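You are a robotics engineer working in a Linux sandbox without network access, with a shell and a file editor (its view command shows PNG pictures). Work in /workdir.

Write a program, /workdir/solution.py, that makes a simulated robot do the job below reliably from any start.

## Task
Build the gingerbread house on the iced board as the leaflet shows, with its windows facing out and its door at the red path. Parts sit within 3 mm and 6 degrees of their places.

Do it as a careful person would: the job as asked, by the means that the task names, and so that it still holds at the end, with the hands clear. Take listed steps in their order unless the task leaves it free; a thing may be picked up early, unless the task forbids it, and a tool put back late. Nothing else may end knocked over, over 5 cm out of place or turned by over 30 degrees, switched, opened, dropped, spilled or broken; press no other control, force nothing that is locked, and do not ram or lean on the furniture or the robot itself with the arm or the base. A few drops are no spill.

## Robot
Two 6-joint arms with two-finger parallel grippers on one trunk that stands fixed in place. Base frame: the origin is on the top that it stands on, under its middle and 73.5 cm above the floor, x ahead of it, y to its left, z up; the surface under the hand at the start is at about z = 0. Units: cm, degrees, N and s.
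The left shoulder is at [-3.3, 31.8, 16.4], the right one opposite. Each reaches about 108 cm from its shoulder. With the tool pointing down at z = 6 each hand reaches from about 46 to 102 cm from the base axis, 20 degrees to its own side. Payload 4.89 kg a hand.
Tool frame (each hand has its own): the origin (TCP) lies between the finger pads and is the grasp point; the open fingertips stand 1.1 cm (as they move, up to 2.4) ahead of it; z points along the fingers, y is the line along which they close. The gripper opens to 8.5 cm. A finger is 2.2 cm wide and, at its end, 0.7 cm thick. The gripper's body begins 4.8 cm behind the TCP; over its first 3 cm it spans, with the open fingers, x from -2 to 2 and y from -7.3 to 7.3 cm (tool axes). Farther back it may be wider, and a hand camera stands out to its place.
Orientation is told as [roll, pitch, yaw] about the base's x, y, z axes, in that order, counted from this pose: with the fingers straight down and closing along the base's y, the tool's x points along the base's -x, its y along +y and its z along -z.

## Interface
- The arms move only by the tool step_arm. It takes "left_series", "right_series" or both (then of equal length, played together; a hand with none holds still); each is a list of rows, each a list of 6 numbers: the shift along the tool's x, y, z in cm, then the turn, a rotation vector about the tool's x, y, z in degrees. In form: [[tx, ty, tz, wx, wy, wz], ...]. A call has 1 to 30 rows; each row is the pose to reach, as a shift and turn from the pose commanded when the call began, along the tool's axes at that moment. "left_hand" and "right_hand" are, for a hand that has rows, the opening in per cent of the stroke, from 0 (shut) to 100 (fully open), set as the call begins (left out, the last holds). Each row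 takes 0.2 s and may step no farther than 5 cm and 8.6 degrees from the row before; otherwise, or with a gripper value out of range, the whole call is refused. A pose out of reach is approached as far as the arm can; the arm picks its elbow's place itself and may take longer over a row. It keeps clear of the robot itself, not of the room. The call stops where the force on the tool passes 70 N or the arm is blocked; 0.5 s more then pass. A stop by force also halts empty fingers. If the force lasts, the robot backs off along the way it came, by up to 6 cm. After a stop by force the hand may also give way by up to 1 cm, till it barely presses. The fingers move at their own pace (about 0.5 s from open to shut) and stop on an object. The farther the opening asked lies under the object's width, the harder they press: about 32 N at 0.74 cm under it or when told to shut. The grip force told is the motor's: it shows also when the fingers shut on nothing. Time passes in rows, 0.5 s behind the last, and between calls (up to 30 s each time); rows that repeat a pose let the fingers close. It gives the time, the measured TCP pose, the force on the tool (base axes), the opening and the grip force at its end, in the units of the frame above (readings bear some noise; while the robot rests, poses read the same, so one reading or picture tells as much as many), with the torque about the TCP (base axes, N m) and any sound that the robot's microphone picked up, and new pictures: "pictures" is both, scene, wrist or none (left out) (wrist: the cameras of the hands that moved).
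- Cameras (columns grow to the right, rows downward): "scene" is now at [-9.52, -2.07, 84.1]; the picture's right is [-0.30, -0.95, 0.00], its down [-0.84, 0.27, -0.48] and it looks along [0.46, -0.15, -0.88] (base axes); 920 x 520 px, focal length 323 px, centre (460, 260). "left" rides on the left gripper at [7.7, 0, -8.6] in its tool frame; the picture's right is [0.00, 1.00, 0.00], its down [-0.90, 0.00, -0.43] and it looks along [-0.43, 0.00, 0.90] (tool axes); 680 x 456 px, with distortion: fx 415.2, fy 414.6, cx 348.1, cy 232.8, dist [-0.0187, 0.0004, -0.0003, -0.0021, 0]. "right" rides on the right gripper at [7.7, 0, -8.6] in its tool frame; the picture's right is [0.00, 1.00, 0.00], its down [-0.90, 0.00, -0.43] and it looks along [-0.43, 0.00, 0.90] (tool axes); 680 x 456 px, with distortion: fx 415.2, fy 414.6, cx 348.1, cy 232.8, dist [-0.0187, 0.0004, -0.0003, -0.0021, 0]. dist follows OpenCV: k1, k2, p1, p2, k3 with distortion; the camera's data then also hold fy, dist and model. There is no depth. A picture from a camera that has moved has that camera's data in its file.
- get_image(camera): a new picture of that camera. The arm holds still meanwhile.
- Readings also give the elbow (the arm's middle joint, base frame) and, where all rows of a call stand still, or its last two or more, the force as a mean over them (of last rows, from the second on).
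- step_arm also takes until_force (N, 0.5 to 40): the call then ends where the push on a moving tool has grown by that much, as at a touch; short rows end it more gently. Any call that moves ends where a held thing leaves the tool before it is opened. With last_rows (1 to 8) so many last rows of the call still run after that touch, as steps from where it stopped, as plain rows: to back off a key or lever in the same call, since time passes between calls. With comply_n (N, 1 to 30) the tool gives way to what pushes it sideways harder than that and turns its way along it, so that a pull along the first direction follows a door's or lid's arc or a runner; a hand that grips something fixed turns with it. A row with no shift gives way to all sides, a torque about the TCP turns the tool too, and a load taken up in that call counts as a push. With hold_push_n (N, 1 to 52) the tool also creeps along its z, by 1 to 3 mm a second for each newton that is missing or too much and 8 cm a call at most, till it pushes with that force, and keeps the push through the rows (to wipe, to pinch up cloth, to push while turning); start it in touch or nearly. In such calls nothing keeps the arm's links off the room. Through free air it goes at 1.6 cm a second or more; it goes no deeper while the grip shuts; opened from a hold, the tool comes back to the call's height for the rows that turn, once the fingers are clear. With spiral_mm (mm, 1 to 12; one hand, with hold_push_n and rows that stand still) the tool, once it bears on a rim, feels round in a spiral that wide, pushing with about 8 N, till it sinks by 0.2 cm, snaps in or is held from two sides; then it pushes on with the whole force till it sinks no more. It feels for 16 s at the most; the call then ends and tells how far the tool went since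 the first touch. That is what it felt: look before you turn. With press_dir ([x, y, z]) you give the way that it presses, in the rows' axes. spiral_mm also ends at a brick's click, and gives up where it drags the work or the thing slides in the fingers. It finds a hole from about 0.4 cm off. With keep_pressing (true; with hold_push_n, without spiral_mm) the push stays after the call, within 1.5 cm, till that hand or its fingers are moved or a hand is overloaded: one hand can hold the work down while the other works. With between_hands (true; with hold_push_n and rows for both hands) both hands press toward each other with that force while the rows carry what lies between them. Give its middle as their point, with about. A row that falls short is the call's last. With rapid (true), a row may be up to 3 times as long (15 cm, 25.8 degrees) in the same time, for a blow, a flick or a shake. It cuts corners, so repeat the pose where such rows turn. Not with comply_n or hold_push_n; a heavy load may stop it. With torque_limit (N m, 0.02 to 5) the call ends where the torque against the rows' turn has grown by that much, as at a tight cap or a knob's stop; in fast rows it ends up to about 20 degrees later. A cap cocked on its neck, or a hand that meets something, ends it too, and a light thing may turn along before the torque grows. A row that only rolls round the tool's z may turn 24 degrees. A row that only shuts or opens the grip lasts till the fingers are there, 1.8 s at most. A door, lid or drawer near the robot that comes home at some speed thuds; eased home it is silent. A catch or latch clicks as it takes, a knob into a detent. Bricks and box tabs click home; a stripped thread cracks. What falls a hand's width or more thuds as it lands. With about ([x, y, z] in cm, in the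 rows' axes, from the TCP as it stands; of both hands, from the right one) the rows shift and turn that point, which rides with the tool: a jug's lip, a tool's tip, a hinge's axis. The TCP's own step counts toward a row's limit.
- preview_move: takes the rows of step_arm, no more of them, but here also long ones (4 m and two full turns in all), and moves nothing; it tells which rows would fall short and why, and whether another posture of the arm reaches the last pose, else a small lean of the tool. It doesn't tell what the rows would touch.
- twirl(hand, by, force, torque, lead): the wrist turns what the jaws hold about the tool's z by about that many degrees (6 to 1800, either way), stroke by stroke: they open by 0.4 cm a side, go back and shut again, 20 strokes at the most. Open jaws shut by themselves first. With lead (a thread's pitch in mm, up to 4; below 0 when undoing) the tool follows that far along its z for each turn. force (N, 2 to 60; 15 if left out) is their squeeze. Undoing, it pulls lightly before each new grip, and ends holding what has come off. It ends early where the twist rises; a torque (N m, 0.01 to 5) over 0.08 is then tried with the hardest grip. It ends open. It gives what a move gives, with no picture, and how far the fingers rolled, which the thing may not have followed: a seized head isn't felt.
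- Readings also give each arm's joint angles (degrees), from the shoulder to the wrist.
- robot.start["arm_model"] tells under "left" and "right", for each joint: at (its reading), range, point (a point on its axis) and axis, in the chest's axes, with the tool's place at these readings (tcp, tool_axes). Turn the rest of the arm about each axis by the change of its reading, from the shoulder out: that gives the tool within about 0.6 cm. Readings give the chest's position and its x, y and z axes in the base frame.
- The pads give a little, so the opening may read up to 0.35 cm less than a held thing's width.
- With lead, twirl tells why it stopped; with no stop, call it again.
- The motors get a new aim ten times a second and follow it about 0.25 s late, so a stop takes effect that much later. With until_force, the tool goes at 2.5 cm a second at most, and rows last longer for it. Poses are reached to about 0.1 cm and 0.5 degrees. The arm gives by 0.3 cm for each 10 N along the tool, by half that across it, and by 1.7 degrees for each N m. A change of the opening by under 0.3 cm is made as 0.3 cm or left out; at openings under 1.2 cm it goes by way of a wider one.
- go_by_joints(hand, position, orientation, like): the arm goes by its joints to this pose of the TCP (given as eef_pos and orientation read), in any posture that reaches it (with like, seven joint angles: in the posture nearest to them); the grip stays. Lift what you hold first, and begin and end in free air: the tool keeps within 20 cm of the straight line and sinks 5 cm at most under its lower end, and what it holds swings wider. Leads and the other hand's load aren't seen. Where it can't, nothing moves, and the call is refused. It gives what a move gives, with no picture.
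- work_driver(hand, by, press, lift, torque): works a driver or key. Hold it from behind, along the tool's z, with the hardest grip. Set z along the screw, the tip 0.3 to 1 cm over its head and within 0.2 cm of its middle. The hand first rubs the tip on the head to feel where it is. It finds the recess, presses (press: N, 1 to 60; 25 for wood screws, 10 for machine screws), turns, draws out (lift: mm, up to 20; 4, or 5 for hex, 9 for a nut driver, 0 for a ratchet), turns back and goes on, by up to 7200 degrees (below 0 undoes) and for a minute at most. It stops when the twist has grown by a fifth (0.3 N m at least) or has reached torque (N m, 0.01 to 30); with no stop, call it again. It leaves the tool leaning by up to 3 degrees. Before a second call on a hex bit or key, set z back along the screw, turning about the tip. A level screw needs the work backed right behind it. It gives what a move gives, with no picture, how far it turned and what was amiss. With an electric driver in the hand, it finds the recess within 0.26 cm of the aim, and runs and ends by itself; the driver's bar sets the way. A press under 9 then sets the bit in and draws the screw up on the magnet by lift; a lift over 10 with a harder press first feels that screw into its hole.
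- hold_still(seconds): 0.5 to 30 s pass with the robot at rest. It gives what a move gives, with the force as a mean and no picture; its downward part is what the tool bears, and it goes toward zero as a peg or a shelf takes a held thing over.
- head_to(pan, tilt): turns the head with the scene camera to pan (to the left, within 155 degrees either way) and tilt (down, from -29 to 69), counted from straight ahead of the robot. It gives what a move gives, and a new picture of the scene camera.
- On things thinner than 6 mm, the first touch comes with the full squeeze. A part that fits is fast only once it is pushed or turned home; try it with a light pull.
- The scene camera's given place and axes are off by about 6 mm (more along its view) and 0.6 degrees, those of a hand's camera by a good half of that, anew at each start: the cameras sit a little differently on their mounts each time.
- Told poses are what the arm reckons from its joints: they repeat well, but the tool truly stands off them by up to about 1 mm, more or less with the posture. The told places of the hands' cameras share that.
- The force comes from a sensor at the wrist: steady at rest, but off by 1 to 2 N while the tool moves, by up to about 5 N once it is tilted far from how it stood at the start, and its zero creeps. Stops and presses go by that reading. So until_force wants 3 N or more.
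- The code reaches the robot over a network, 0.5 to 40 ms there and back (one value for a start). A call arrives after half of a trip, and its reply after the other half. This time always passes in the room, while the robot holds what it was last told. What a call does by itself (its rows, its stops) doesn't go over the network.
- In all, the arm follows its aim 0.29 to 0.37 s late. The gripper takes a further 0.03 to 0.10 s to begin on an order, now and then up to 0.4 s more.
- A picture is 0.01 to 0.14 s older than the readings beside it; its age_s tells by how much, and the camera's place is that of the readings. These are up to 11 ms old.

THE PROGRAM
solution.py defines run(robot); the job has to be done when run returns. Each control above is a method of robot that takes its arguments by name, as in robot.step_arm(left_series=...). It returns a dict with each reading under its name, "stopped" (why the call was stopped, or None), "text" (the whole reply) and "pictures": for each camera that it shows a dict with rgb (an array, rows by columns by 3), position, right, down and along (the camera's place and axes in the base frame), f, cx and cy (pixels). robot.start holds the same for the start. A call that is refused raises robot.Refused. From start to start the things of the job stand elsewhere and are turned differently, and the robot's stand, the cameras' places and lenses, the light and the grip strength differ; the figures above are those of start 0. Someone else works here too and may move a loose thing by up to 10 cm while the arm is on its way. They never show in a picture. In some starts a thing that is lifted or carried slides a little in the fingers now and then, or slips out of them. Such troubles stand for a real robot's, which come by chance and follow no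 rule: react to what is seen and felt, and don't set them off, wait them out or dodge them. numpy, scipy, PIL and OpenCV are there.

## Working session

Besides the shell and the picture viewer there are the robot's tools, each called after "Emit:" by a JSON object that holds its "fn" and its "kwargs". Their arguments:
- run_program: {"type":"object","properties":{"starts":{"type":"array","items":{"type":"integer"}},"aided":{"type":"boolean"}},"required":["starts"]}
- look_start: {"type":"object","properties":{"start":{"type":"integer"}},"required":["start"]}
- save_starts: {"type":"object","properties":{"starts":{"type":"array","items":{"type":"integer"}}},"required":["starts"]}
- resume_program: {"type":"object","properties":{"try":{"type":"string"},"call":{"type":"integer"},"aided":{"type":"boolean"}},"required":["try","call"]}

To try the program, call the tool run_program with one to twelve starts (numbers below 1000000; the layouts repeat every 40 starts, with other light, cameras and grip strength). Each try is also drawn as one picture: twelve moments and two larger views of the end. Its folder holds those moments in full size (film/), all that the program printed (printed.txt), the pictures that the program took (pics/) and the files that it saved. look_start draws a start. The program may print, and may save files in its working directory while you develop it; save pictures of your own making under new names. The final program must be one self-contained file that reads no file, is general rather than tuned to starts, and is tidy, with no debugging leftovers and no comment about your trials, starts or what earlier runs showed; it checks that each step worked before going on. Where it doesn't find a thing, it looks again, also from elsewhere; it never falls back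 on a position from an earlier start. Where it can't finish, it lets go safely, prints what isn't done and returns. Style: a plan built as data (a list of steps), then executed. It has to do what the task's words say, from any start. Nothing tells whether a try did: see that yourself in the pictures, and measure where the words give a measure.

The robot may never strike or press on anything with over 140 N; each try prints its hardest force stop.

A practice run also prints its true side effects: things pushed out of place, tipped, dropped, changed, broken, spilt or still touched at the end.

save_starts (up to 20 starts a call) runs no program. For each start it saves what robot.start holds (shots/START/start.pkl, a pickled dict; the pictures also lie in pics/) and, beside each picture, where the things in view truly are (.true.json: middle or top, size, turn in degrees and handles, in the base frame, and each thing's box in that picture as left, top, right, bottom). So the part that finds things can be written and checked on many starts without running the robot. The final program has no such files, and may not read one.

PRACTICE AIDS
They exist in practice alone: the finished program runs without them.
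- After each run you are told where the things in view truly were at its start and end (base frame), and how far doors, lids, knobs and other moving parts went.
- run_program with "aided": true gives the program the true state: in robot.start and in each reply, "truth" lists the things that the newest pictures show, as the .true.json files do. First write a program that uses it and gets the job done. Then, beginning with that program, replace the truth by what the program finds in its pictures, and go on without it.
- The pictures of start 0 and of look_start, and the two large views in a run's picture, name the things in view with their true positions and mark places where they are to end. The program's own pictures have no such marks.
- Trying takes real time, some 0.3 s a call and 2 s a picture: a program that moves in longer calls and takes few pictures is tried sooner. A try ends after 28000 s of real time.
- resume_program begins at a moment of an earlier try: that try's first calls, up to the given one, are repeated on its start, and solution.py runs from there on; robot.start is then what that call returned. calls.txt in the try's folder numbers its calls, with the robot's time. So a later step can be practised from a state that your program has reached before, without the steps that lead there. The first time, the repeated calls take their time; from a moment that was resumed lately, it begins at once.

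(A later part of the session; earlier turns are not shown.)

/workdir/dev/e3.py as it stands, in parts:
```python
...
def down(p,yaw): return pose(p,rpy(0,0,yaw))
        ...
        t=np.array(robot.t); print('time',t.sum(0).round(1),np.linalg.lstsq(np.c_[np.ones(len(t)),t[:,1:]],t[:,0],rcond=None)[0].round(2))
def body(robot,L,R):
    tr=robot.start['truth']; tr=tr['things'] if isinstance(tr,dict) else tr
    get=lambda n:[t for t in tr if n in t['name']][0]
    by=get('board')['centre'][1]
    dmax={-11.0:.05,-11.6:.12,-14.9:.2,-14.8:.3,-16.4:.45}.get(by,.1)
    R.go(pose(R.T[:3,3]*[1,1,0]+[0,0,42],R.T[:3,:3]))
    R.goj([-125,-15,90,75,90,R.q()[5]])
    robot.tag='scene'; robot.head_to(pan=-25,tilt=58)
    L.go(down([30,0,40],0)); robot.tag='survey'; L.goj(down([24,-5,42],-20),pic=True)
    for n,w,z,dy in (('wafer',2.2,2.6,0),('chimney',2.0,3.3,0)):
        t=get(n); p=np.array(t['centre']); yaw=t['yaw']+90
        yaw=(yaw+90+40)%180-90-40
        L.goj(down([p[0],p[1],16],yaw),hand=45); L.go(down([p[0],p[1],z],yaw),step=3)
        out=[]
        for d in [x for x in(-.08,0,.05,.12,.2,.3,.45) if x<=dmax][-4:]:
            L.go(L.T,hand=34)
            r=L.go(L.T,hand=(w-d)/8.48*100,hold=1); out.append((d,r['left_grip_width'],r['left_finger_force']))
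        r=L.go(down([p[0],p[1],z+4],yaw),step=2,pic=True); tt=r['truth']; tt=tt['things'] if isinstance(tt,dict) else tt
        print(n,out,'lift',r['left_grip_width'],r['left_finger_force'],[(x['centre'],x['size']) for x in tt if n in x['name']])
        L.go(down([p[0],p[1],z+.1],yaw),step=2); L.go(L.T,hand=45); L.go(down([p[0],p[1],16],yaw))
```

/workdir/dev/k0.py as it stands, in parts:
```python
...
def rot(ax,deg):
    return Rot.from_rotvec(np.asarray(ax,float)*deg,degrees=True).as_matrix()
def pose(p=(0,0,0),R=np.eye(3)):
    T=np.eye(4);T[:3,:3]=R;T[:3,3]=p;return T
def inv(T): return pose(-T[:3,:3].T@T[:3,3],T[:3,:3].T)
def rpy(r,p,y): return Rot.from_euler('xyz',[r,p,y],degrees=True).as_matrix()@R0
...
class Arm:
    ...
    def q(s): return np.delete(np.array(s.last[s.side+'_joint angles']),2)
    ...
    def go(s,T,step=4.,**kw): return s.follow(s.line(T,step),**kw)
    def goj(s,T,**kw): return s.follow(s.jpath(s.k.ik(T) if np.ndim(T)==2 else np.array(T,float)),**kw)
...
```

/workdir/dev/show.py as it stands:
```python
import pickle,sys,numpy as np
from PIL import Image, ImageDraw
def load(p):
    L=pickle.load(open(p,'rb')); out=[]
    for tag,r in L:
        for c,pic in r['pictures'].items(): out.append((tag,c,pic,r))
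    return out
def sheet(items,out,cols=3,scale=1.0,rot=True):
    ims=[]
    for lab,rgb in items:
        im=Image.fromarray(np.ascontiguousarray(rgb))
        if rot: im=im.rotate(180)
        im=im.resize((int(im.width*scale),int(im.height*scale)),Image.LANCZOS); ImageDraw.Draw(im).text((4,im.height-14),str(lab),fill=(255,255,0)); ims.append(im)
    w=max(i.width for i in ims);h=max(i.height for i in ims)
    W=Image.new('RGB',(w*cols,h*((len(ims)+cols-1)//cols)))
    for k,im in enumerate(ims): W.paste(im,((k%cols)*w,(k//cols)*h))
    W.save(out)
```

View /tmp/m.png

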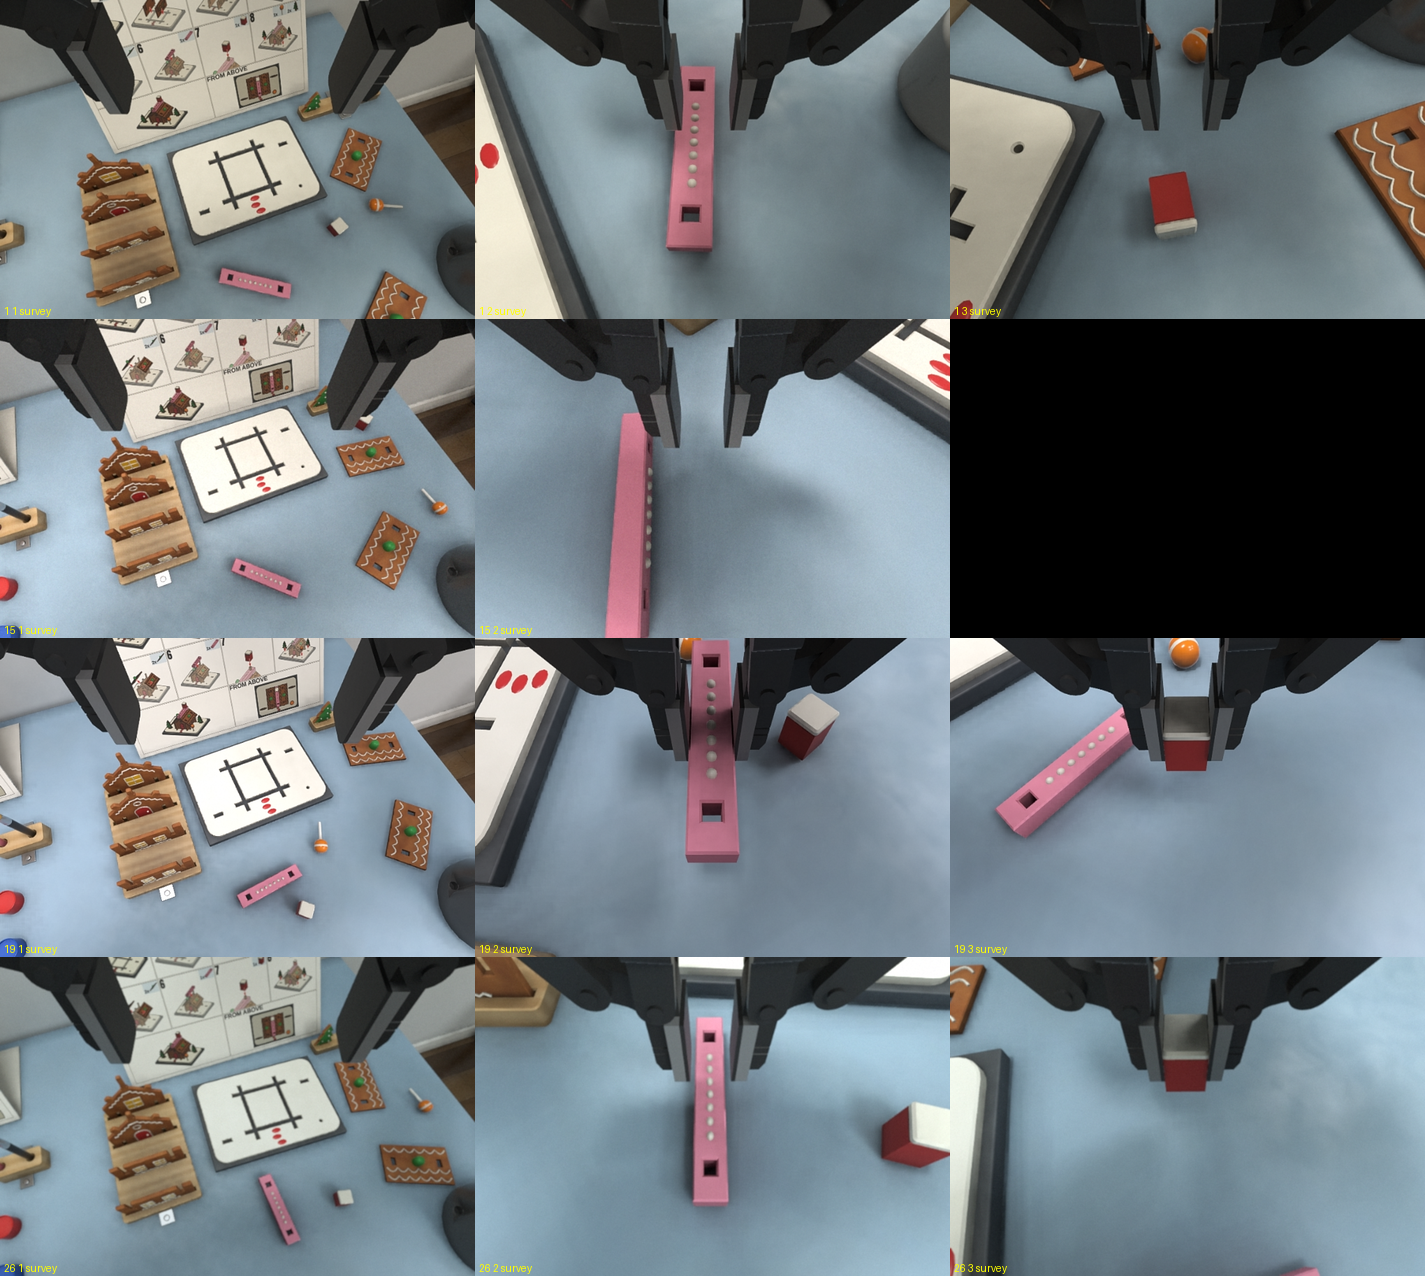

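```bash
cd /workdir; ls runs/006_start15/film; cat runs/006_start15/calls.txt | tr '\n' ';'; python3 - <<'E'
from PIL import Image,ImageDraw
import glob
fs=sorted(glob.glob('/workdir/runs/006_start15/film/*'))[2:12]
W=Image.new('RGB',(5*360,2*300))
for i,f in enumerate(fs):
    im=Image.open(f); c=im.crop((370,220,550,370)).resize((360,300),Image.LANCZOS); ImageDraw.Draw(c).text((3,3),f.split('/')[-1],fill='red'); W.paste(c,((i%5)*360,(i//5)*300))
print(im.size); W.save('/tmp/m.png')
E
```

```text
00_0s.png
01_5s.png
02_5s.png
03_6s.png
04_6s.png
05_13s.png
06_13s.png
07_18s.png
08_18s.png
09_24s.png
10_24s.png
11_29s.png
1 1.6 s step_arm;2 5.2 s step_arm;3 6.4 s head_to;4 8.6 s step_arm;5 9.9 s step_arm;6 12.7 s step_arm;7 14.4 s step_arm;8 15.5 s step_arm;9 16.9 s step_arm;10 18.2 s step_arm;11 19.5 s step_arm;12 20.5 s step_arm;13 21.8 s step_arm;14 22.9 s step_arm;15 24.3 s step_arm;16 25.4 s step_arm;17 26.6 s step_arm;18 27.7 s step_arm;19 29.3 s step_arm;(640, 400)
```

View /tmp/m.png

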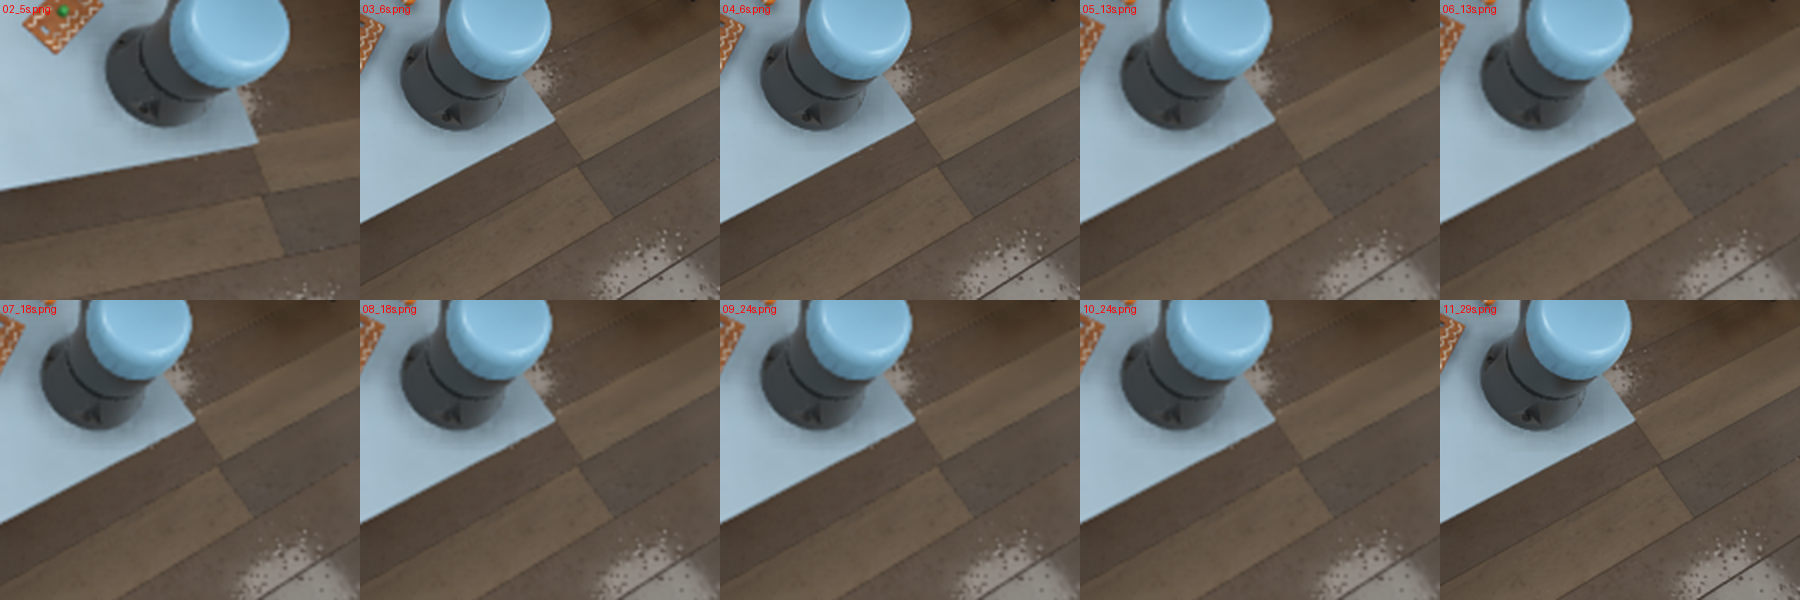

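```bash
cd /workdir; python3 - <<'E'
from PIL import Image,ImageDraw
import glob
fs=sorted(glob.glob('/workdir/runs/006_start15/film/*'))
fs=[fs[i] for i in (3,5,7,9,11)]
W=Image.new('RGB',(5*320,320))
for i,f in enumerate(fs):
    im=Image.open(f); c=im.crop((210,140,370,300)).resize((320,320),Image.LANCZOS); ImageDraw.Draw(c).text((3,3),f.split('/')[-1],fill='red'); W.paste(c,(i*320,0))
W.save('/tmp/m.png')
E
```

```text
(no output)
```

View /tmp/m.png

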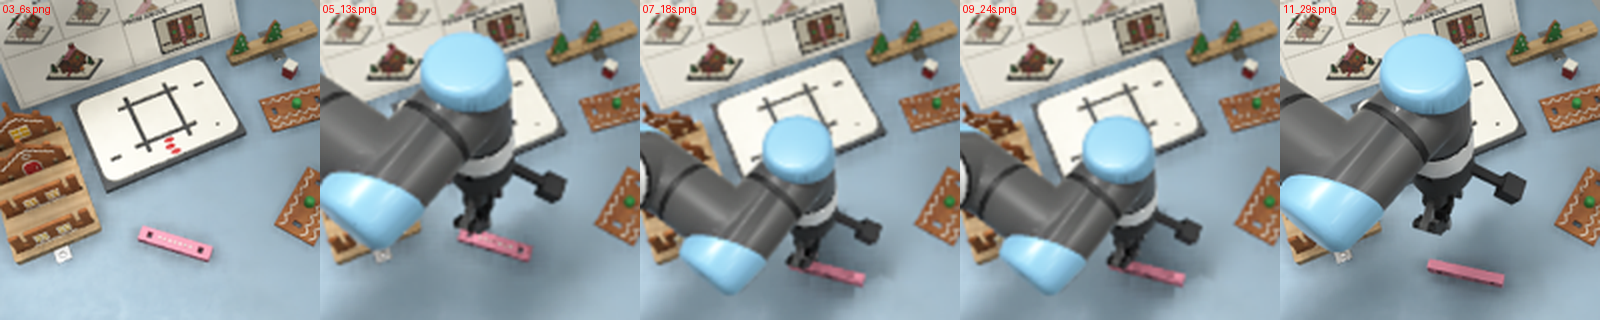

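```bash
cd /workdir; python3 - <<'E'
s=open('dev/e3.py').read()
s=s[:s.index('def body')]+'''
def things(r):
    t=r['truth']; return t['things'] if isinstance(t,dict) else t
def body(robot,L,R):
    W={}
    def upd(r):
        for t in things(r): W[t['name']]=t
        return r
    upd(robot.start)
    R.go(pose(R.T[:3,3]*[1,1,0]+[0,0,42],R.T[:3,:3]))
    R.goj([-125,-15,90,75,90,R.q()[5]])
    robot.tag='scene'; upd(robot.head_to(pan=-30,tilt=58))
    L.go(down([30,0,40],0)); robot.tag='survey'; upd(L.goj(down([22,-10,42],-25),pic=True))
    def over(A,n,z,dy,op,y0,dp=0):
        for zz in (16,z+3,z):
            t=W[n]; p=np.array(t['centre']); yaw=(t['yaw']+dy+90-y0)%180-90+y0
            p=p+dp*np.array([np.sin(np.radians(t['yaw'])),-np.cos(np.radians(t['yaw'])),0])
            if zz==16: upd(A.goj(down([p[0],p[1],zz],yaw),hand=op,pic=True))
            else: upd(A.go(down([p[0],p[1],zz],yaw),step=3,pic=True))
            if np.linalg.norm(np.array(W[n]['centre'])-t['centre'])>.15: print('MOVED at',zz,t['centre'],W[n]['centre'],W[n]['yaw']-t['yaw'])
    robot.tag='wafer'
    over(L,'pink ridge wafer',2.65,90,45,-40)
    ok=True
    for pre,d,n in ((2.45,.12,7),(2.9,.12,7),(2.45,.17,5),(2.45,.22,4)):
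        out=[]
        for i in range(n):
            L.go(L.T,hand=pre/8.48*100)
            r=L.go(L.T,hand=(2.2-d)/8.48*100,hold=1); out.append(f"{r['left_grip_width']}/{r['left_finger_force']}")
            if r['stopped']: ok=False; break
        print(pre,d,*out)
        if not ok: break
    L.go(L.T,hand=45,pic=True); L.go(pose(L.T[:3,3]+15*UP,L.T[:3,:3]))
    print({k:(v['centre'][:2],v['yaw']) for k,v in W.items() if k[-4:] in('ipop','mney','afer')})
'''
open('dev/e4.py','w').write(s)
E
cat dev/k0.py dev/e4.py > solution.py
```

```text
(no output)
```

Emit:
{"fn": "run_program", "kwargs": {"starts": [6,14,21,22,25,27], "aided": true}}

```text
start 6: the program ran to its end; ended at 24 s after 12 calls; force stops 0; side effects: none; picture: runs/007_start6/film.png
truly, at the start (base frame, cm): iced stone board middle [40.7, -17.0, 1.1], turned -91.0 degrees; gingerbread wall middle [28.5, 6.5, 3.4], turned -90.0 degrees; gingerbread wall middle [34.5, 6.5, 3.4], turned -90.0 degrees; door gable middle [40.5, 6.5, 5.9], turned -90.0 degrees; window gable middle [46.5, 6.5, 6.6], turned -90.0 degrees; gingerbread roof middle [22.3, -28.8, 1.1], turned -138.0 degrees; gingerbread roof middle [38.9, -38.1, 1.1], turned 179.0 degrees; pink ridge wafer middle [13.8, -8.6, 0.8], turned -68.0 degrees; biscuit tree middle [48.5, -40.5, 3.7], turned -90.0 degrees; biscuit tree middle [48.5, -33.7, 3.7], turned -90.0 degrees; gingerbread leaflet middle [62.9, -16.0, 13.3], turned -90.0 degrees; black round brush middle [43.0, 26.0, 6.9], turned -90.0 degrees; pink round brush middle [43.0, 31.0, 6.9], turned -90.0 degrees
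truly, at the end (base frame, cm): iced stone board middle [40.7, -17.0, 1.1], turned -91.0 degrees; gingerbread wall middle [28.5, 6.5, 3.4], turned -90.0 degrees; gingerbread wall middle [34.5, 6.5, 3.4], turned -90.0 degrees; door gable middle [40.5, 6.5, 5.9], turned -90.0 degrees; window gable middle [46.5, 6.5, 6.6], turned -90.0 degrees; gingerbread roof middle [22.3, -28.8, 1.1], turned -138.0 degrees; gingerbread roof middle [38.9, -38.1, 1.1], turned 179.0 degrees; pink ridge wafer middle [18.1, -14.2, 0.7], turned -58.0 degrees; red chimney middle [24.8, -42.5, 1.5], turned -40.0 degrees; biscuit tree middle [48.5, -40.5, 3.7], turned -90.0 degrees; biscuit tree middle [48.5, -33.7, 3.7], turned -90.0 degrees; orange lollipop middle [30.4, -41.4, 1.2], turned 30.0 degrees
MOVED at 5.65 [13.8, -8.6, 0.8] [17.1, -13.0, 0.8] 10.0
MOVED at 2.65 [17.1, -13.0, 0.8] [17.4, -13.1, 0.7] 1.0
STOP stopped in row 2 (left hand): the held thing left the tool; the commanded pose is now the measured one []
2.45 0.12 2.05/0.4
{'pink ridge wafer': ([17.4, -13.1], -57.0), 'red chimney': ([24.8, -42.5], -40.0), 'orange lollipop': ([30.4, -41.4], 30.0)}
time [48.3 24.2  6. ] [-0.09  1.46  2.33]

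start 14: the program ran to its end; ended at 20 s after 12 calls; force stops 0; side effects: none; picture: runs/007_start14/film.png
truly, at the start (base frame, cm): iced stone board middle [39.8, -16.1, 1.1], turned -92.0 degrees; gingerbread wall middle [28.5, 6.5, 3.4], turned -90.0 degrees; gingerbread wall middle [34.5, 6.5, 3.4], turned -90.0 degrees; door gable middle [40.5, 6.5, 5.9], turned -90.0 degrees; window gable middle [46.5, 6.5, 6.6], turned -90.0 degrees; gingerbread roof middle [32.8, -37.2, 1.1], turned 162.0 degrees; pink ridge wafer middle [18.2, -21.1, 0.8], turned -173.0 degrees; red chimney middle [37.4, -47.7, 1.5], turned -11.0 degrees; biscuit tree middle [48.5, -40.5, 3.7], turned -90.0 degrees; biscuit tree middle [48.5, -33.7, 3.7], turned -90.0 degrees; orange lollipop middle [59.8, -44.1, 1.2], turned -7.0 degrees; gingerbread leaflet middle [61.8, -14.4, 13.3], turned -90.0 degrees; black round brush middle [43.0, 26.0, 6.9], turned -90.0 degrees; pink round brush middle [43.0, 31.0, 6.9], turned -90.0 degrees; red paint pot middle [33.0, 31.5, 1.2], turned -90.0 degrees
truly, at the end (base frame, cm): iced stone board middle [39.8, -16.1, 1.1], turned -92.0 degrees; gingerbread wall middle [28.5, 6.5, 3.4], turned -90.0 degrees; gingerbread wall middle [34.5, 6.5, 3.4], turned -90.0 degrees; door gable middle [40.5, 6.5, 5.9], turned -90.0 degrees; window gable middle [46.5, 6.5, 6.6], turned -90.0 degrees; gingerbread roof middle [20.3, -39.0, 1.1], turned -156.0 degrees; gingerbread roof middle [32.8, -37.2, 1.1], turned 162.0 degrees; pink ridge wafer middle [18.2, -21.1, 0.8], turned -173.0 degrees; red chimney middle [37.4, -47.7, 1.5], turned -11.0 degrees; orange lollipop middle [59.8, -44.1, 1.2], turned -7.0 degrees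; gingerbread leaflet middle [61.8, -14.4, 13.3], turned -90.0 degrees
STOP stopped in row 2 (left hand): the held thing left the tool; the commanded pose is now the measured one []
2.45 0.12 2.11/0.0
{'pink ridge wafer': ([18.2, -21.1], -173.0), 'red chimney': ([37.4, -47.7], -11.0), 'orange lollipop': ([59.8, -44.1], -7.0)}
time [26.8 20.3  6. ] [0.16 0.86 1.25]

start 21: the program ran to its end; ended at 73 s after 56 calls; force stops 0; side effects: none; picture: runs/007_start21/film.png
truly, at the start (base frame, cm): iced stone board middle [39.1, -25.6, 1.1], turned -94.0 degrees; gingerbread wall middle [28.5, -3.5, 3.4], turned -90.0 degrees; gingerbread wall middle [34.5, -3.5, 3.4], turned -90.0 degrees; door gable middle [40.5, -3.5, 5.9], turned -90.0 degrees; window gable middle [46.5, -3.5, 6.6], turned -90.0 degrees; gingerbread roof middle [39.5, -56.6, 1.1], turned -130.0 degrees; pink ridge wafer middle [20.7, -25.0, 0.8], turned -128.0 degrees; red chimney middle [8.5, -19.6, 1.5], turned 11.0 degrees; biscuit tree middle [48.5, -50.5, 3.7], turned -90.0 degrees; biscuit tree middle [48.5, -43.7, 3.7], turned -90.0 degrees; black round brush middle [43.0, 16.0, 6.9], turned -90.0 degrees; gingerbread leaflet middle [61.6, -26.2, 13.3], turned -92.0 degrees; pink round brush middle [43.0, 21.0, 6.9], turned -90.0 degrees; red paint pot middle [33.0, 21.5, 1.2], turned -90.0 degrees; blue paint pot middle [25.5, 21.5, 1.2], turned -90.0 degrees
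truly, at the end (base frame, cm): iced stone board middle [39.1, -25.6, 1.1], turned -94.0 degrees; gingerbread wall middle [28.5, -3.5, 3.4], turned -90.0 degrees; gingerbread wall middle [34.5, -3.5, 3.4], turned -90.0 degrees; door gable middle [40.5, -3.5, 5.9], turned -90.0 degrees; window gable middle [46.5, -3.5, 6.6], turned -90.0 degrees; gingerbread roof middle [19.6, -37.9, 1.1], turned -145.0 degrees; gingerbread roof middle [39.5, -56.6, 1.1], turned -130.0 degrees; pink ridge wafer middle [20.7, -25.0, 0.8], turned -128.0 degrees; red chimney middle [8.5, -19.6, 1.5], turned 11.0 degrees; gingerbread leaflet middle [61.6, -26.2, 13.3], turned -92.0 degrees
2.45 0.12 2.21/1.6 2.18/2.6 2.18/3.4 2.18/3.1 2.18/3.5 2.18/3.5 2.18/3.2
2.9 0.12 2.18/2.9 2.18/3.5 2.18/3.7 2.18/2.7 2.18/2.8 2.18/2.7 2.18/2.9
2.45 0.17 2.18/2.9 2.18/3.3 2.18/3.1 2.18/3.9 2.18/3.5
2.45 0.22 2.18/5.7 2.18/3.6 2.07/4.6 2.07/3.7
{'pink ridge wafer': ([20.7, -25.0], -128.0), 'red chimney': ([8.5, -19.6], 11.0), 'orange lollipop': ([23.4, -51.4], 22.0)}
time [114.6  72.7   6. ] [0.55 1.02 1.6 ]

start 22: the program ran to its end; ended at 79 s after 56 calls; force stops 0; side effects: none; picture: runs/007_start22/film.png
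truly, at the start (base frame, cm): iced stone board middle [36.7, -11.1, 1.1], turned -86.0 degrees; gingerbread wall middle [23.5, 11.5, 3.4], turned -90.0 degrees; gingerbread wall middle [29.5, 11.5, 3.4], turned -90.0 degrees; door gable middle [35.5, 11.5, 5.9], turned -90.0 degrees; window gable middle [41.5, 11.5, 6.6], turned -90.0 degrees; gingerbread roof middle [10.9, -28.1, 1.1], turned 161.0 degrees; gingerbread roof middle [31.6, -37.3, 1.1], turned 103.0 degrees; pink ridge wafer middle [19.5, -6.0, 0.8], turned -10.0 degrees; biscuit tree middle [43.5, -35.5, 3.7], turned -90.0 degrees; biscuit tree middle [43.5, -28.7, 3.7], turned -90.0 degrees; orange lollipop middle [37.4, -45.6, 1.2], turned 41.0 degrees; gingerbread leaflet middle [58.2, -12.3, 13.3], turned -89.0 degrees; black round brush middle [38.0, 31.0, 6.9], turned -90.0 degrees
truly, at the end (base frame, cm): iced stone board middle [36.7, -11.1, 1.1], turned -86.0 degrees; gingerbread wall middle [23.5, 11.5, 3.4], turned -90.0 degrees; gingerbread wall middle [29.5, 11.5, 3.4], turned -90.0 degrees; window gable middle [41.5, 11.5, 6.6], turned -90.0 degrees; gingerbread roof middle [10.9, -28.1, 1.1], turned 161.0 degrees; gingerbread roof middle [31.6, -37.3, 1.1], turned 103.0 degrees; pink ridge wafer middle [15.5, 2.1, 0.6], turned -13.0 degrees; red chimney middle [19.6, -30.1, 1.5], turned 114.0 degrees; biscuit tree middle [43.5, -35.5, 3.7], turned -90.0 degrees; biscuit tree middle [43.5, -28.7, 3.7], turned -90.0 degrees; orange lollipop middle [37.4, -45.6, 1.2], turned 41.0 degrees; black round brush middle [38.0, 31.0, 6.9], turned -90.0 degrees; blue paint pot middle [20.5, 36.5, 1.2], turned -90.0 degrees; gingerbread leaflet middle [58.2, -12.3, 13.3], turned -89.0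 degrees; red paint pot middle [28.0, 36.5, 1.2], turned -90.0 degrees; pink round brush middle [38.0, 36.0, 6.9], turned -90.0 degrees
MOVED at 5.65 [19.5, -6.0, 0.8] [18.0, -1.1, 0.8] 2.0
MOVED at 2.65 [18.0, -1.1, 0.8] [17.7, 1.8, 0.6] 1.0
2.45 0.12 2.35/4.3 2.31/0.4 2.2/0.1 2.2/0.1 2.09/0.0 2.09/0.1 2.09/0.1
2.9 0.12 2.09/0.1 2.09/0.0 2.09/0.1 2.09/0.0 2.09/0.0 2.09/0.0 2.09/0.1
2.45 0.17 2.09/0.1 2.09/0.1 2.09/0.1 2.09/0.1 2.09/0.1
2.45 0.22 1.96/0.1 1.96/0.1 1.96/0.1 1.96/0.1
{'pink ridge wafer': ([17.7, 1.8], -7.0), 'orange lollipop': ([37.4, -45.6], 41.0), 'red chimney': ([19.6, -30.1], 114.0)}
time [120.2  78.8   6. ] [-0.18  1.53  1.65]

start 25: the program ran to its end; ended at 64 s after 50 calls; force stops 0; side effects: none; picture: runs/007_start25/film.png
truly, at the start (base frame, cm): iced stone board middle [42.2, -16.0, 1.1], turned -94.0 degrees; gingerbread wall middle [28.5, 6.5, 3.4], turned -90.0 degrees; gingerbread wall middle [34.5, 6.5, 3.4], turned -90.0 degrees; door gable middle [40.5, 6.5, 5.9], turned -90.0 degrees; window gable middle [46.5, 6.5, 6.6], turned -90.0 degrees; gingerbread roof middle [32.4, -42.2, 1.1], turned 72.0 degrees; gingerbread roof middle [24.0, -23.3, 1.1], turned 142.0 degrees; pink ridge wafer middle [15.0, -4.1, 0.8], turned -84.0 degrees; biscuit tree middle [48.5, -40.5, 3.7], turned -90.0 degrees; biscuit tree middle [48.5, -33.7, 3.7], turned -90.0 degrees; orange lollipop middle [60.5, -43.7, 1.2], turned -19.0 degrees; gingerbread leaflet middle [62.9, -16.0, 13.3], turned -90.0 degrees; black round brush middle [43.0, 26.0, 6.9], turned -90.0 degrees; pink round brush middle [43.0, 31.0, 6.9], turned -90.0 degrees
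truly, at the end (base frame, cm): iced stone board middle [42.2, -16.0, 1.1], turned -94.0 degrees; door gable middle [40.5, 6.5, 5.9], turned -90.0 degrees; window gable middle [46.5, 6.5, 6.6], turned -90.0 degrees; gingerbread roof middle [32.4, -42.2, 1.1], turned 72.0 degrees; gingerbread roof middle [24.0, -23.3, 1.1], turned 142.0 degrees; pink ridge wafer middle [15.0, -4.1, 0.8], turned -84.0 degrees; red chimney middle [18.4, -37.9, 1.5], turned -64.0 degrees; biscuit tree middle [48.5, -40.5, 3.7], turned -90.0 degrees; biscuit tree middle [48.5, -33.7, 3.7], turned -90.0 degrees; orange lollipop middle [60.5, -43.7, 1.2], turned -19.0 degrees; blue paint pot middle [25.5, 31.5, 1.2], turned -90.0 degrees; red paint pot middle [33.0, 31.5, 1.2], turned -90.0 degrees
2.45 0.12 2.16/1.6 2.16/3.3 2.16/3.8 2.16/1.8 2.16/3.4 2.16/3.6 2.19/1.3
2.9 0.12 2.16/3.5 2.16/3.9 2.16/1.5 2.16/2.7 2.16/4.0 2.16/1.3 2.16/3.3
2.45 0.17 2.16/4.0 2.16/4.0 2.16/4.3 2.16/4.1 2.16/4.5
STOP stopped in row 2 (left hand): the held thing left the tool; the commanded pose is now the measured one []
2.45 0.22 2.04/1.0
{'pink ridge wafer': ([15.0, -4.1], -84.0), 'orange lollipop': ([60.5, -43.7], -19.0), 'red chimney': ([18.4, -37.9], -64.0)}
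time [91.3 64.1  6. ] [0.94 0.6  0.92]

start 27: the program ran to its end; ended at 69 s after 50 calls; force stops 0; side effects: house ridge broken; picture: runs/007_start27/film.png
truly, at the start (base frame, cm): iced stone board middle [37.3, -20.5, 1.1], turned -90.0 degrees; gingerbread wall middle [28.5, 1.5, 3.4], turned -90.0 degrees; gingerbread wall middle [34.5, 1.5, 3.4], turned -90.0 degrees; door gable middle [40.5, 1.5, 5.9], turned -90.0 degrees; window gable middle [46.5, 1.5, 6.6], turned -90.0 degrees; gingerbread roof middle [35.9, -47.1, 1.1], turned -159.0 degrees; pink ridge wafer middle [21.1, -16.1, 0.8], turned -128.0 degrees; red chimney middle [21.3, -24.9, 1.5], turned 38.0 degrees; biscuit tree middle [48.5, -45.5, 3.7], turned -90.0 degrees; biscuit tree middle [48.5, -38.7, 3.7], turned -90.0 degrees; orange lollipop middle [45.1, -38.4, 1.5], turned -108.0 degrees; black round brush middle [43.0, 21.0, 6.9], turned -90.0 degrees; gingerbread leaflet middle [61.2, -21.2, 13.3], turned -92.0 degrees; pink round brush middle [43.0, 26.0, 6.9], turned -90.0 degrees; red paint pot middle [33.0, 26.5, 1.2], turned -90.0 degrees; blue paint pot middle [25.5, 26.5, 1.2], turned -90.0 degrees
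truly, at the end (base frame, cm): iced stone board middle [37.3, -20.5, 1.1], turned -90.0 degrees; gingerbread wall middle [28.5, 1.5, 3.4], turned -90.0 degrees; gingerbread wall middle [34.5, 1.5, 3.4], turned -90.0 degrees; door gable middle [40.5, 1.5, 5.9], turned -90.0 degrees; window gable middle [46.5, 1.5, 6.6], turned -90.0 degrees; gingerbread roof middle [22.8, -39.8, 1.1], turned 88.0 degrees; gingerbread roof middle [35.9, -47.1, 1.1], turned -159.0 degrees; pink ridge wafer middle [21.1, -16.1, 0.8], turned -128.0 degrees; red chimney middle [21.3, -24.9, 1.5], turned 38.0 degrees; biscuit tree middle [48.5, -45.5, 3.7], turned -90.0 degrees; biscuit tree middle [48.5, -38.7, 3.7], turned -90.0 degrees; orange lollipop middle [45.1, -38.4, 1.5], turned -108.0 degrees; gingerbread leaflet middle [61.2, -21.2, 13.3], turned -92.0 degrees; black round brush middle [43.0, 21.0, 6.9], turned -90.0 degrees
2.45 0.12 2.2/1.3 2.16/3.2 2.16/3.3 2.16/4.1 2.2/1.3 2.16/2.9 2.16/3.9
2.9 0.12 2.2/1.9 2.16/3.3 2.16/3.8 2.2/1.6 2.16/3.3 2.16/3.8 2.16/3.6
2.45 0.17 2.16/4.4 2.16/4.1 2.16/4.1 2.16/4.2 2.16/4.1
STOP stopped in row 2 (left hand): the held thing left the tool; the commanded pose is now the measured one []
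2.45 0.22 2.04/0.0
{'pink ridge wafer': ([21.1, -16.1], -128.0), 'red chimney': ([21.3, -24.9], 38.0), 'orange lollipop': ([45.1, -38.4], -108.0)}
time [109.5  69.3   6. ] [0.6  0.99 1.85]
```

```bash
cd /workdir; python3 - <<'E'
s=open('dev/e4.py').read()
s=s.replace("((2.45,.12,7),(2.9,.12,7),(2.45,.17,5),(2.45,.22,4))","((2.5,.04,4),(2.5,.06,4),(2.5,.08,5),(2.5,.10,5),(2.5,.12,5),(2.5,.15,4))")
s=s[:s.index("    print({k:(v")]+'''
    L.goj(down([30,15,30],0))
    R.goj(down([38,-42,35],0),pic=True); upd(R.last)
    W['gingerbread roof']=[t for t in things(R.last) if 'roof' in t['name'] and t['centre'][0]>30][0]
    def upd(r):
        for t in things(r):
            if 'roof' not in t['name'] or t['centre'][0]>30: W[t['name']]=t
        return r
    for n,z,dy in (('gingerbread roof',3.15,0),('orange lollipop',2.6,90)):
        robot.tag=n
        over(R,n,z,dy,45,20,0)
        r=R.go(R.T,hand=0,hold=2); T=R.T.copy()
        r2=R.go(pose(T[:3,3]+8*UP,T[:3,:3]),pic=True); print(n,r['right_grip_width'],r['right_finger_force'],r2['right_grip_width'],[t for t in things(r2) if n==t['name']][:1])
        R.go(pose(T[:3,3]+.1*UP,T[:3,:3]),step=2); R.go(R.T,hand=45); R.go(pose(T[:3,3]+18*UP,T[:3,:3]))
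'''
open('dev/e5.py','w').write(s)
E
cat dev/k0.py dev/e5.py > solution.py
```

```text
(no output)
```

Emit:
{"fn": "run_program", "kwargs": {"starts": [14,19], "aided": true}}

```text
start 14: the program ran to its end; ended at 120 s after 82 calls; force stops 0; side effects: none; picture: runs/008_start14/film.png
truly, at the start (base frame, cm): iced stone board middle [39.8, -16.1, 1.1], turned -92.0 degrees; gingerbread wall middle [28.5, 6.5, 3.4], turned -90.0 degrees; gingerbread wall middle [34.5, 6.5, 3.4], turned -90.0 degrees; door gable middle [40.5, 6.5, 5.9], turned -90.0 degrees; window gable middle [46.5, 6.5, 6.6], turned -90.0 degrees; gingerbread roof middle [32.8, -37.2, 1.1], turned 162.0 degrees; pink ridge wafer middle [18.2, -21.1, 0.8], turned -173.0 degrees; red chimney middle [37.4, -47.7, 1.5], turned -11.0 degrees; biscuit tree middle [48.5, -40.5, 3.7], turned -90.0 degrees; biscuit tree middle [48.5, -33.7, 3.7], turned -90.0 degrees; orange lollipop middle [59.8, -44.1, 1.2], turned -7.0 degrees; gingerbread leaflet middle [61.8, -14.4, 13.3], turned -90.0 degrees; black round brush middle [43.0, 26.0, 6.9], turned -90.0 degrees; pink round brush middle [43.0, 31.0, 6.9], turned -90.0 degrees; red paint pot middle [33.0, 31.5, 1.2], turned -90.0 degrees
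truly, at the end (base frame, cm): iced stone board middle [39.8, -16.1, 1.1], turned -92.0 degrees; gingerbread wall middle [28.5, 6.5, 3.4], turned -90.0 degrees; gingerbread wall middle [34.5, 6.5, 3.4], turned -90.0 degrees; door gable middle [40.5, 6.5, 5.9], turned -90.0 degrees; window gable middle [46.5, 6.5, 6.6], turned -90.0 degrees; gingerbread roof middle [32.8, -37.2, 1.1], turned 162.0 degrees; pink ridge wafer middle [18.2, -21.1, 0.8], turned -173.0 degrees; red chimney middle [37.4, -47.7, 1.5], turned -11.0 degrees; biscuit tree middle [48.5, -40.5, 3.7], turned -90.0 degrees; biscuit tree middle [48.5, -33.7, 3.7], turned -90.0 degrees; orange lollipop middle [59.7, -44.2, 1.2], turned -8.0 degrees; black round brush middle [43.0, 26.0, 6.9], turned -90.0 degrees; pink round brush middle [43.0, 31.0, 6.9], turned -90.0 degrees; gingerbread leaflet middle [61.8, -14.4, 13.3], turned -90.0 degrees; red paint pot middle [33.0, 31.5, 1.2], turned -90.0 degrees; blue paint pot middle [25.5, 31.5, 1.2], turned -90.0 degrees
2.5 0.04 2.21/1.4 2.21/0.5 2.21/0.0 2.21/0.1
2.5 0.06 2.21/1.1 2.21/0.5 2.21/0.1 2.21/1.1
2.5 0.08 2.21/0.2 2.18/1.5 2.21/0.2 2.18/1.2 2.21/0.1
2.5 0.1 2.18/1.5 2.18/2.1 2.18/1.6 2.18/1.5 2.18/2.2
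2.5 0.12 2.18/2.1 2.18/2.1 2.18/1.9 2.18/2.1 2.18/2.1
2.5 0.15 2.18/2.1 2.18/2.2 2.18/2.0 2.18/2.4
gingerbread roof 1.54 20.9 1.54 [{'name': 'gingerbread roof', 'centre': [20.3, -39.0, 1.1], 'size': [6.8, 11.6, 2.2], 'yaw': -156.0, 'tilt': 0, 'foot_top_z': [0.0, 2.2]}]
orange lollipop 1.92 21.0 1.92 [{'name': 'orange lollipop', 'centre': [59.8, -44.1, 9.2], 'size': [2.2, 2.2, 5.4], 'yaw': -7.0, 'tilt': 93, 'foot_top_z': [7.7, 10.7]}]
time [162.6 120.2  15. ] [0.63 0.77 1.27]

start 19: the program ran to its end; ended at 119 s after 82 calls; force stops 0; side effects: none; picture: runs/008_start19/film.png
truly, at the start (base frame, cm): iced stone board middle [40.3, -14.8, 1.1], turned -88.0 degrees; gingerbread wall middle [28.5, 6.5, 3.4], turned -90.0 degrees; gingerbread wall middle [34.5, 6.5, 3.4], turned -90.0 degrees; door gable middle [40.5, 6.5, 5.9], turned -90.0 degrees; window gable middle [46.5, 6.5, 6.6], turned -90.0 degrees; gingerbread roof middle [39.0, -41.0, 1.1], turned 167.0 degrees; pink ridge wafer middle [21.0, -9.9, 0.8], turned -173.0 degrees; red chimney middle [15.6, -13.6, 1.5], turned 49.0 degrees; biscuit tree middle [48.5, -40.5, 3.7], turned -90.0 degrees; biscuit tree middle [48.5, -33.7, 3.7], turned -90.0 degrees; orange lollipop middle [25.6, -21.6, 1.2], turned -115.0 degrees; gingerbread leaflet middle [62.9, -16.0, 13.3], turned -90.0 degrees; black round brush middle [43.0, 26.0, 6.9], turned -90.0 degrees; pink round brush middle [43.0, 31.0, 6.9], turned -90.0 degrees
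truly, at the end (base frame, cm): iced stone board middle [40.3, -14.8, 1.1], turned -88.0 degrees; gingerbread wall middle [28.5, 6.5, 3.4], turned -90.0 degrees; gingerbread wall middle [34.5, 6.5, 3.4], turned -90.0 degrees; door gable middle [40.5, 6.5, 5.9], turned -90.0 degrees; window gable middle [46.5, 6.5, 6.6], turned -90.0 degrees; gingerbread roof middle [20.8, -37.4, 1.1], turned -132.0 degrees; gingerbread roof middle [39.0, -41.0, 1.1], turned 167.0 degrees; pink ridge wafer middle [21.0, -10.0, 0.8], turned -173.0 degrees; red chimney middle [15.6, -13.6, 1.5], turned 49.0 degrees; biscuit tree middle [48.5, -40.5, 3.7], turned -90.0 degrees; biscuit tree middle [48.5, -33.7, 3.7], turned -90.0 degrees; orange lollipop middle [24.7, -21.2, 1.1], turned -115.0 degrees; black round brush middle [43.0, 26.0, 6.9], turned -90.0 degrees; pink round brush middle [43.0, 31.0, 6.9], turned -90.0 degrees; red paint pot middle [33.0, 31.5, 1.2], turned -90.0 degrees; blue paint pot middle [25.5, 31.5, 1.2], turned -90.0 degrees
2.5 0.04 2.2/0.4 2.2/0.2 2.2/0.0 2.2/0.1
2.5 0.06 2.16/1.0 2.2/0.1 2.2/0.1 2.16/1.2
2.5 0.08 2.2/0.4 2.16/2.0 2.2/0.2 2.16/1.2 2.2/0.2
2.5 0.1 2.16/2.0 2.16/2.8 2.2/0.5 2.16/1.6 2.16/2.0
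2.5 0.12 2.16/2.6 2.16/2.5 2.16/2.1 2.16/2.6 2.16/2.4
2.5 0.15 2.16/2.1 2.16/2.3 2.16/1.9 2.16/1.6
gingerbread roof 1.52 24.8 1.47 [{'name': 'gingerbread roof', 'centre': [20.8, -37.4, 1.1], 'size': [6.8, 11.6, 2.2], 'yaw': -132.0, 'tilt': 0, 'foot_top_z': [0.0, 2.2]}]
orange lollipop 0.44 21.2 0.44 [{'name': 'orange lollipop', 'centre': [24.8, -21.2, 9.1], 'size': [2.2, 2.2, 5.4], 'yaw': -115.0, 'tilt': 92, 'foot_top_z': [7.7, 10.5]}]
time [158.4 118.6  15. ] [0.49 0.85 1.15]
```

```bash
cd /workdir; for r in 007_start14 007_start25 007_start27 007_start21 006_start26 008_start14; do echo -n "$r: "; awk '{printf "%.1f ", $2-p; p=$2}' runs/$r/calls.txt | cut -c1-330; echo; done
```

```text
007_start14: 1.6 3.5 1.2 1.9 1.7 2.4 1.5 1.1 1.2 1.5 1.2 1.5 

007_start25: 1.3 4.3 1.3 2.0 1.5 2.1 1.5 1.0 1.1 1.0 0.9 1.1 0.8 1.1 0.8 1.1 0.8 1.1 1.5 1.0 1.5 1.1 1.0 1.3 0.8 1.3 1.0 1.3 1.0 1.3 1.1 1.2 1.1 1.2 1.1 1.2 1.5 1.3 1.5 1.0 1.5 1.0 1.5 1.1 1.5 1.0 1.5 1.4 1.0 1.5 

007_start27: 1.4 4.1 1.2 1.9 1.5 2.1 1.5 1.1 1.1 1.2 1.5 1.1 1.6 1.1 1.6 1.1 1.6 1.1 1.6 1.1 1.6 1.1 1.1 1.3 1.1 1.3 1.1 1.3 1.1 1.3 1.1 1.3 1.1 1.3 1.1 1.3 1.6 1.1 1.6 1.1 1.6 1.1 1.6 1.1 1.6 1.1 1.6 1.6 1.1 1.5 

007_start21: 1.7 3.8 1.1 1.3 1.4 2.1 1.4 1.1 1.0 1.3 0.8 1.1 1.4 1.1 0.8 1.0 1.5 1.6 1.5 1.0 1.5 1.0 1.1 1.2 1.0 1.3 1.0 1.2 1.1 1.2 1.0 1.3 1.0 1.3 1.0 1.2 1.5 1.2 1.5 1.0 1.5 1.0 1.5 1.0 1.4 1.3 1.4 1.3 1.4 1.3 0.8 2.1 1.4 1.2 1.1 1.4 

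006_start26: 1.6 3.5 1.0 2.0 1.2 2.2 1.7 1.0 1.3 1.1 1.3 1.1 1.9 1.1 1.3 1.1 1.1 1.1 1.5 3.7 1.7 1.1 1.3 1.0 2.2 1.1 1.3 1.1 1.3 1.1 1.1 1.0 1.5 

008_start14: 1.5 3.6 1.1 2.0 1.5 2.3 1.5 1.2 1.1 1.1 1.6 1.1 1.6 1.1 0.9 1.2 1.6 1.1 1.6 1.1 1.6 1.1 1.6 1.1 0.9 1.1 1.0 1.1 1.6 1.1 1.6 1.1 1.6 1.1 1.6 1.1 0.9 1.2 0.9 1.3 1.6 1.3 1.6 1.3 1.6 1.3 1.6 1.1 1.6 1.3 1.6 1.2 0.9 1.5 1.6 1.3 1.6 1.3 1.6 1.3 1.6 1.3 1.1 1.6 3.2 3.9 1.8 1.5 1.1 1.6 1.2 1.6 1.1 1.7 3.6 1.5 1.1 1.6 1.1 1.5 1.1 1.8 
```

```bash
cd /workdir; cat > dev/geo.py <<'E'
import sys; sys.path.insert(0,'/workdir/dev')
from show import *
import cv2
exec(open('/workdir/dev/k0.py').read())
def camT(pic):
    R=np.c_[pic['right'],pic['down'],pic['along']]; u,_,vt=np.linalg.svd(R); return pose(pic['position'],u@vt)
def proj(pic,Tc,P):
    Q=(P-Tc[:3,3])@Tc[:3,:3]; x=Q[...,0]/Q[...,2]; y=Q[...,1]/Q[...,2]
    k1,k2,p1,p2,k3=pic.get('dist',np.zeros(5)); r=x*x+y*y; g=1+k1*r+k2*r*r+k3*r**3
    return np.stack([pic['f']*(x*g+2*p1*x*y+p2*(r+2*x*x))+pic['cx'],pic.get('fy',pic['f'])*(y*g+p1*(r+2*y*y)+2*p2*x*y)+pic['cy']],-1)
def rect(pic,Tc,T,xr,yr,res=60,grid=1.):
    xs=np.arange(xr[0],xr[1],1/res); ys=np.arange(yr[1],yr[0],-1/res); X,Y=np.meshgrid(xs,ys)
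    P=X[...,None]*T[:3,0]+Y[...,None]*T[:3,1]+T[:3,3]; uv=proj(pic,Tc,P).astype('f4')
    im=cv2.remap(pic['rgb'],uv[...,0],uv[...,1],cv2.INTER_CUBIC)
    if grid:
        ov=im.copy()
        for x in np.arange(np.ceil(xr[0]),xr[1],grid):
            c=int(round((x-xr[0])*res)); ov[:,c:c+1]=(0,255,255); cv2.putText(im,f'{x:g}',(c+2,12),0,.4,(255,255,0),1)
        for y in np.arange(np.ceil(yr[0]),yr[1],grid):
            c=int(round((yr[1]-y)*res)); ov[c:c+1]=(0,255,255); cv2.putText(im,f'{y:g}',(2,c-2),0,.4,(255,255,0),1)
        im=np.where((ov!=im).any(-1,keepdims=True)&(ov==(0,255,255)).all(-1,keepdims=True),(im*.6+ov*.4).astype('u1'),im)
    return im
E
python3 - <<'E'
exec(open('/workdir/dev/geo.py').read())
D=load('runs/005_start0/log.pkl')
B=pose([38.1,-15.3,2.1],rot(UP,-90))
Image.fromarray(rect(D[0][2],camT(D[0][2]),B,(-13.5,13.5),(-10,10),55)).save('/tmp/m.png')
for i in (0,1,2,3,4,5,6,20,21,22,23):
    r=D[i][3]; s=D[i][1]; T=pose(r[s+'_eef_pos'],rpy(*r[s+'_orientation'])); M=inv(T)@camT(D[i][2])
    print(i,np.round(M[:3,3],3),np.round(Rot.from_matrix(M[:3,:3]).as_euler('xyz',degrees=True),2))
E
```

```text
0 [ 7.739 -0.05  -8.614] [-2.548e+01  3.000e-02  9.001e+01]
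1 [ 7.663 -0.055 -8.635] [-2.541e+01 -3.000e-02  8.997e+01]
2 [ 7.637 -0.011 -8.67 ] [-2.542e+01 -4.000e-02  9.008e+01]
3 [ 7.648 -0.    -8.637] [-2.550e+01 -4.000e-02  9.007e+01]
4 [ 7.655 -0.055 -8.662] [-2.54e+01  2.00e-02  9.00e+01]
5 [ 7.636 -0.044 -8.666] [-2.541e+01  6.000e-02  9.003e+01]
6 [ 7.713  0.01  -8.666] [-2.550e+01  3.000e-02  9.006e+01]
20 [ 7.632 -0.016 -8.624] [-2.553e+01  6.000e-02  8.997e+01]
21 [ 7.663 -0.019 -8.639] [-2.550e+01  8.000e-02  9.004e+01]
22 [ 7.678  0.027 -8.644] [-2.553e+01 -5.000e-02  9.000e+01]
23 [ 7.703  0.014 -8.633] [-2.549e+01 -1.000e-02  9.003e+01]
```

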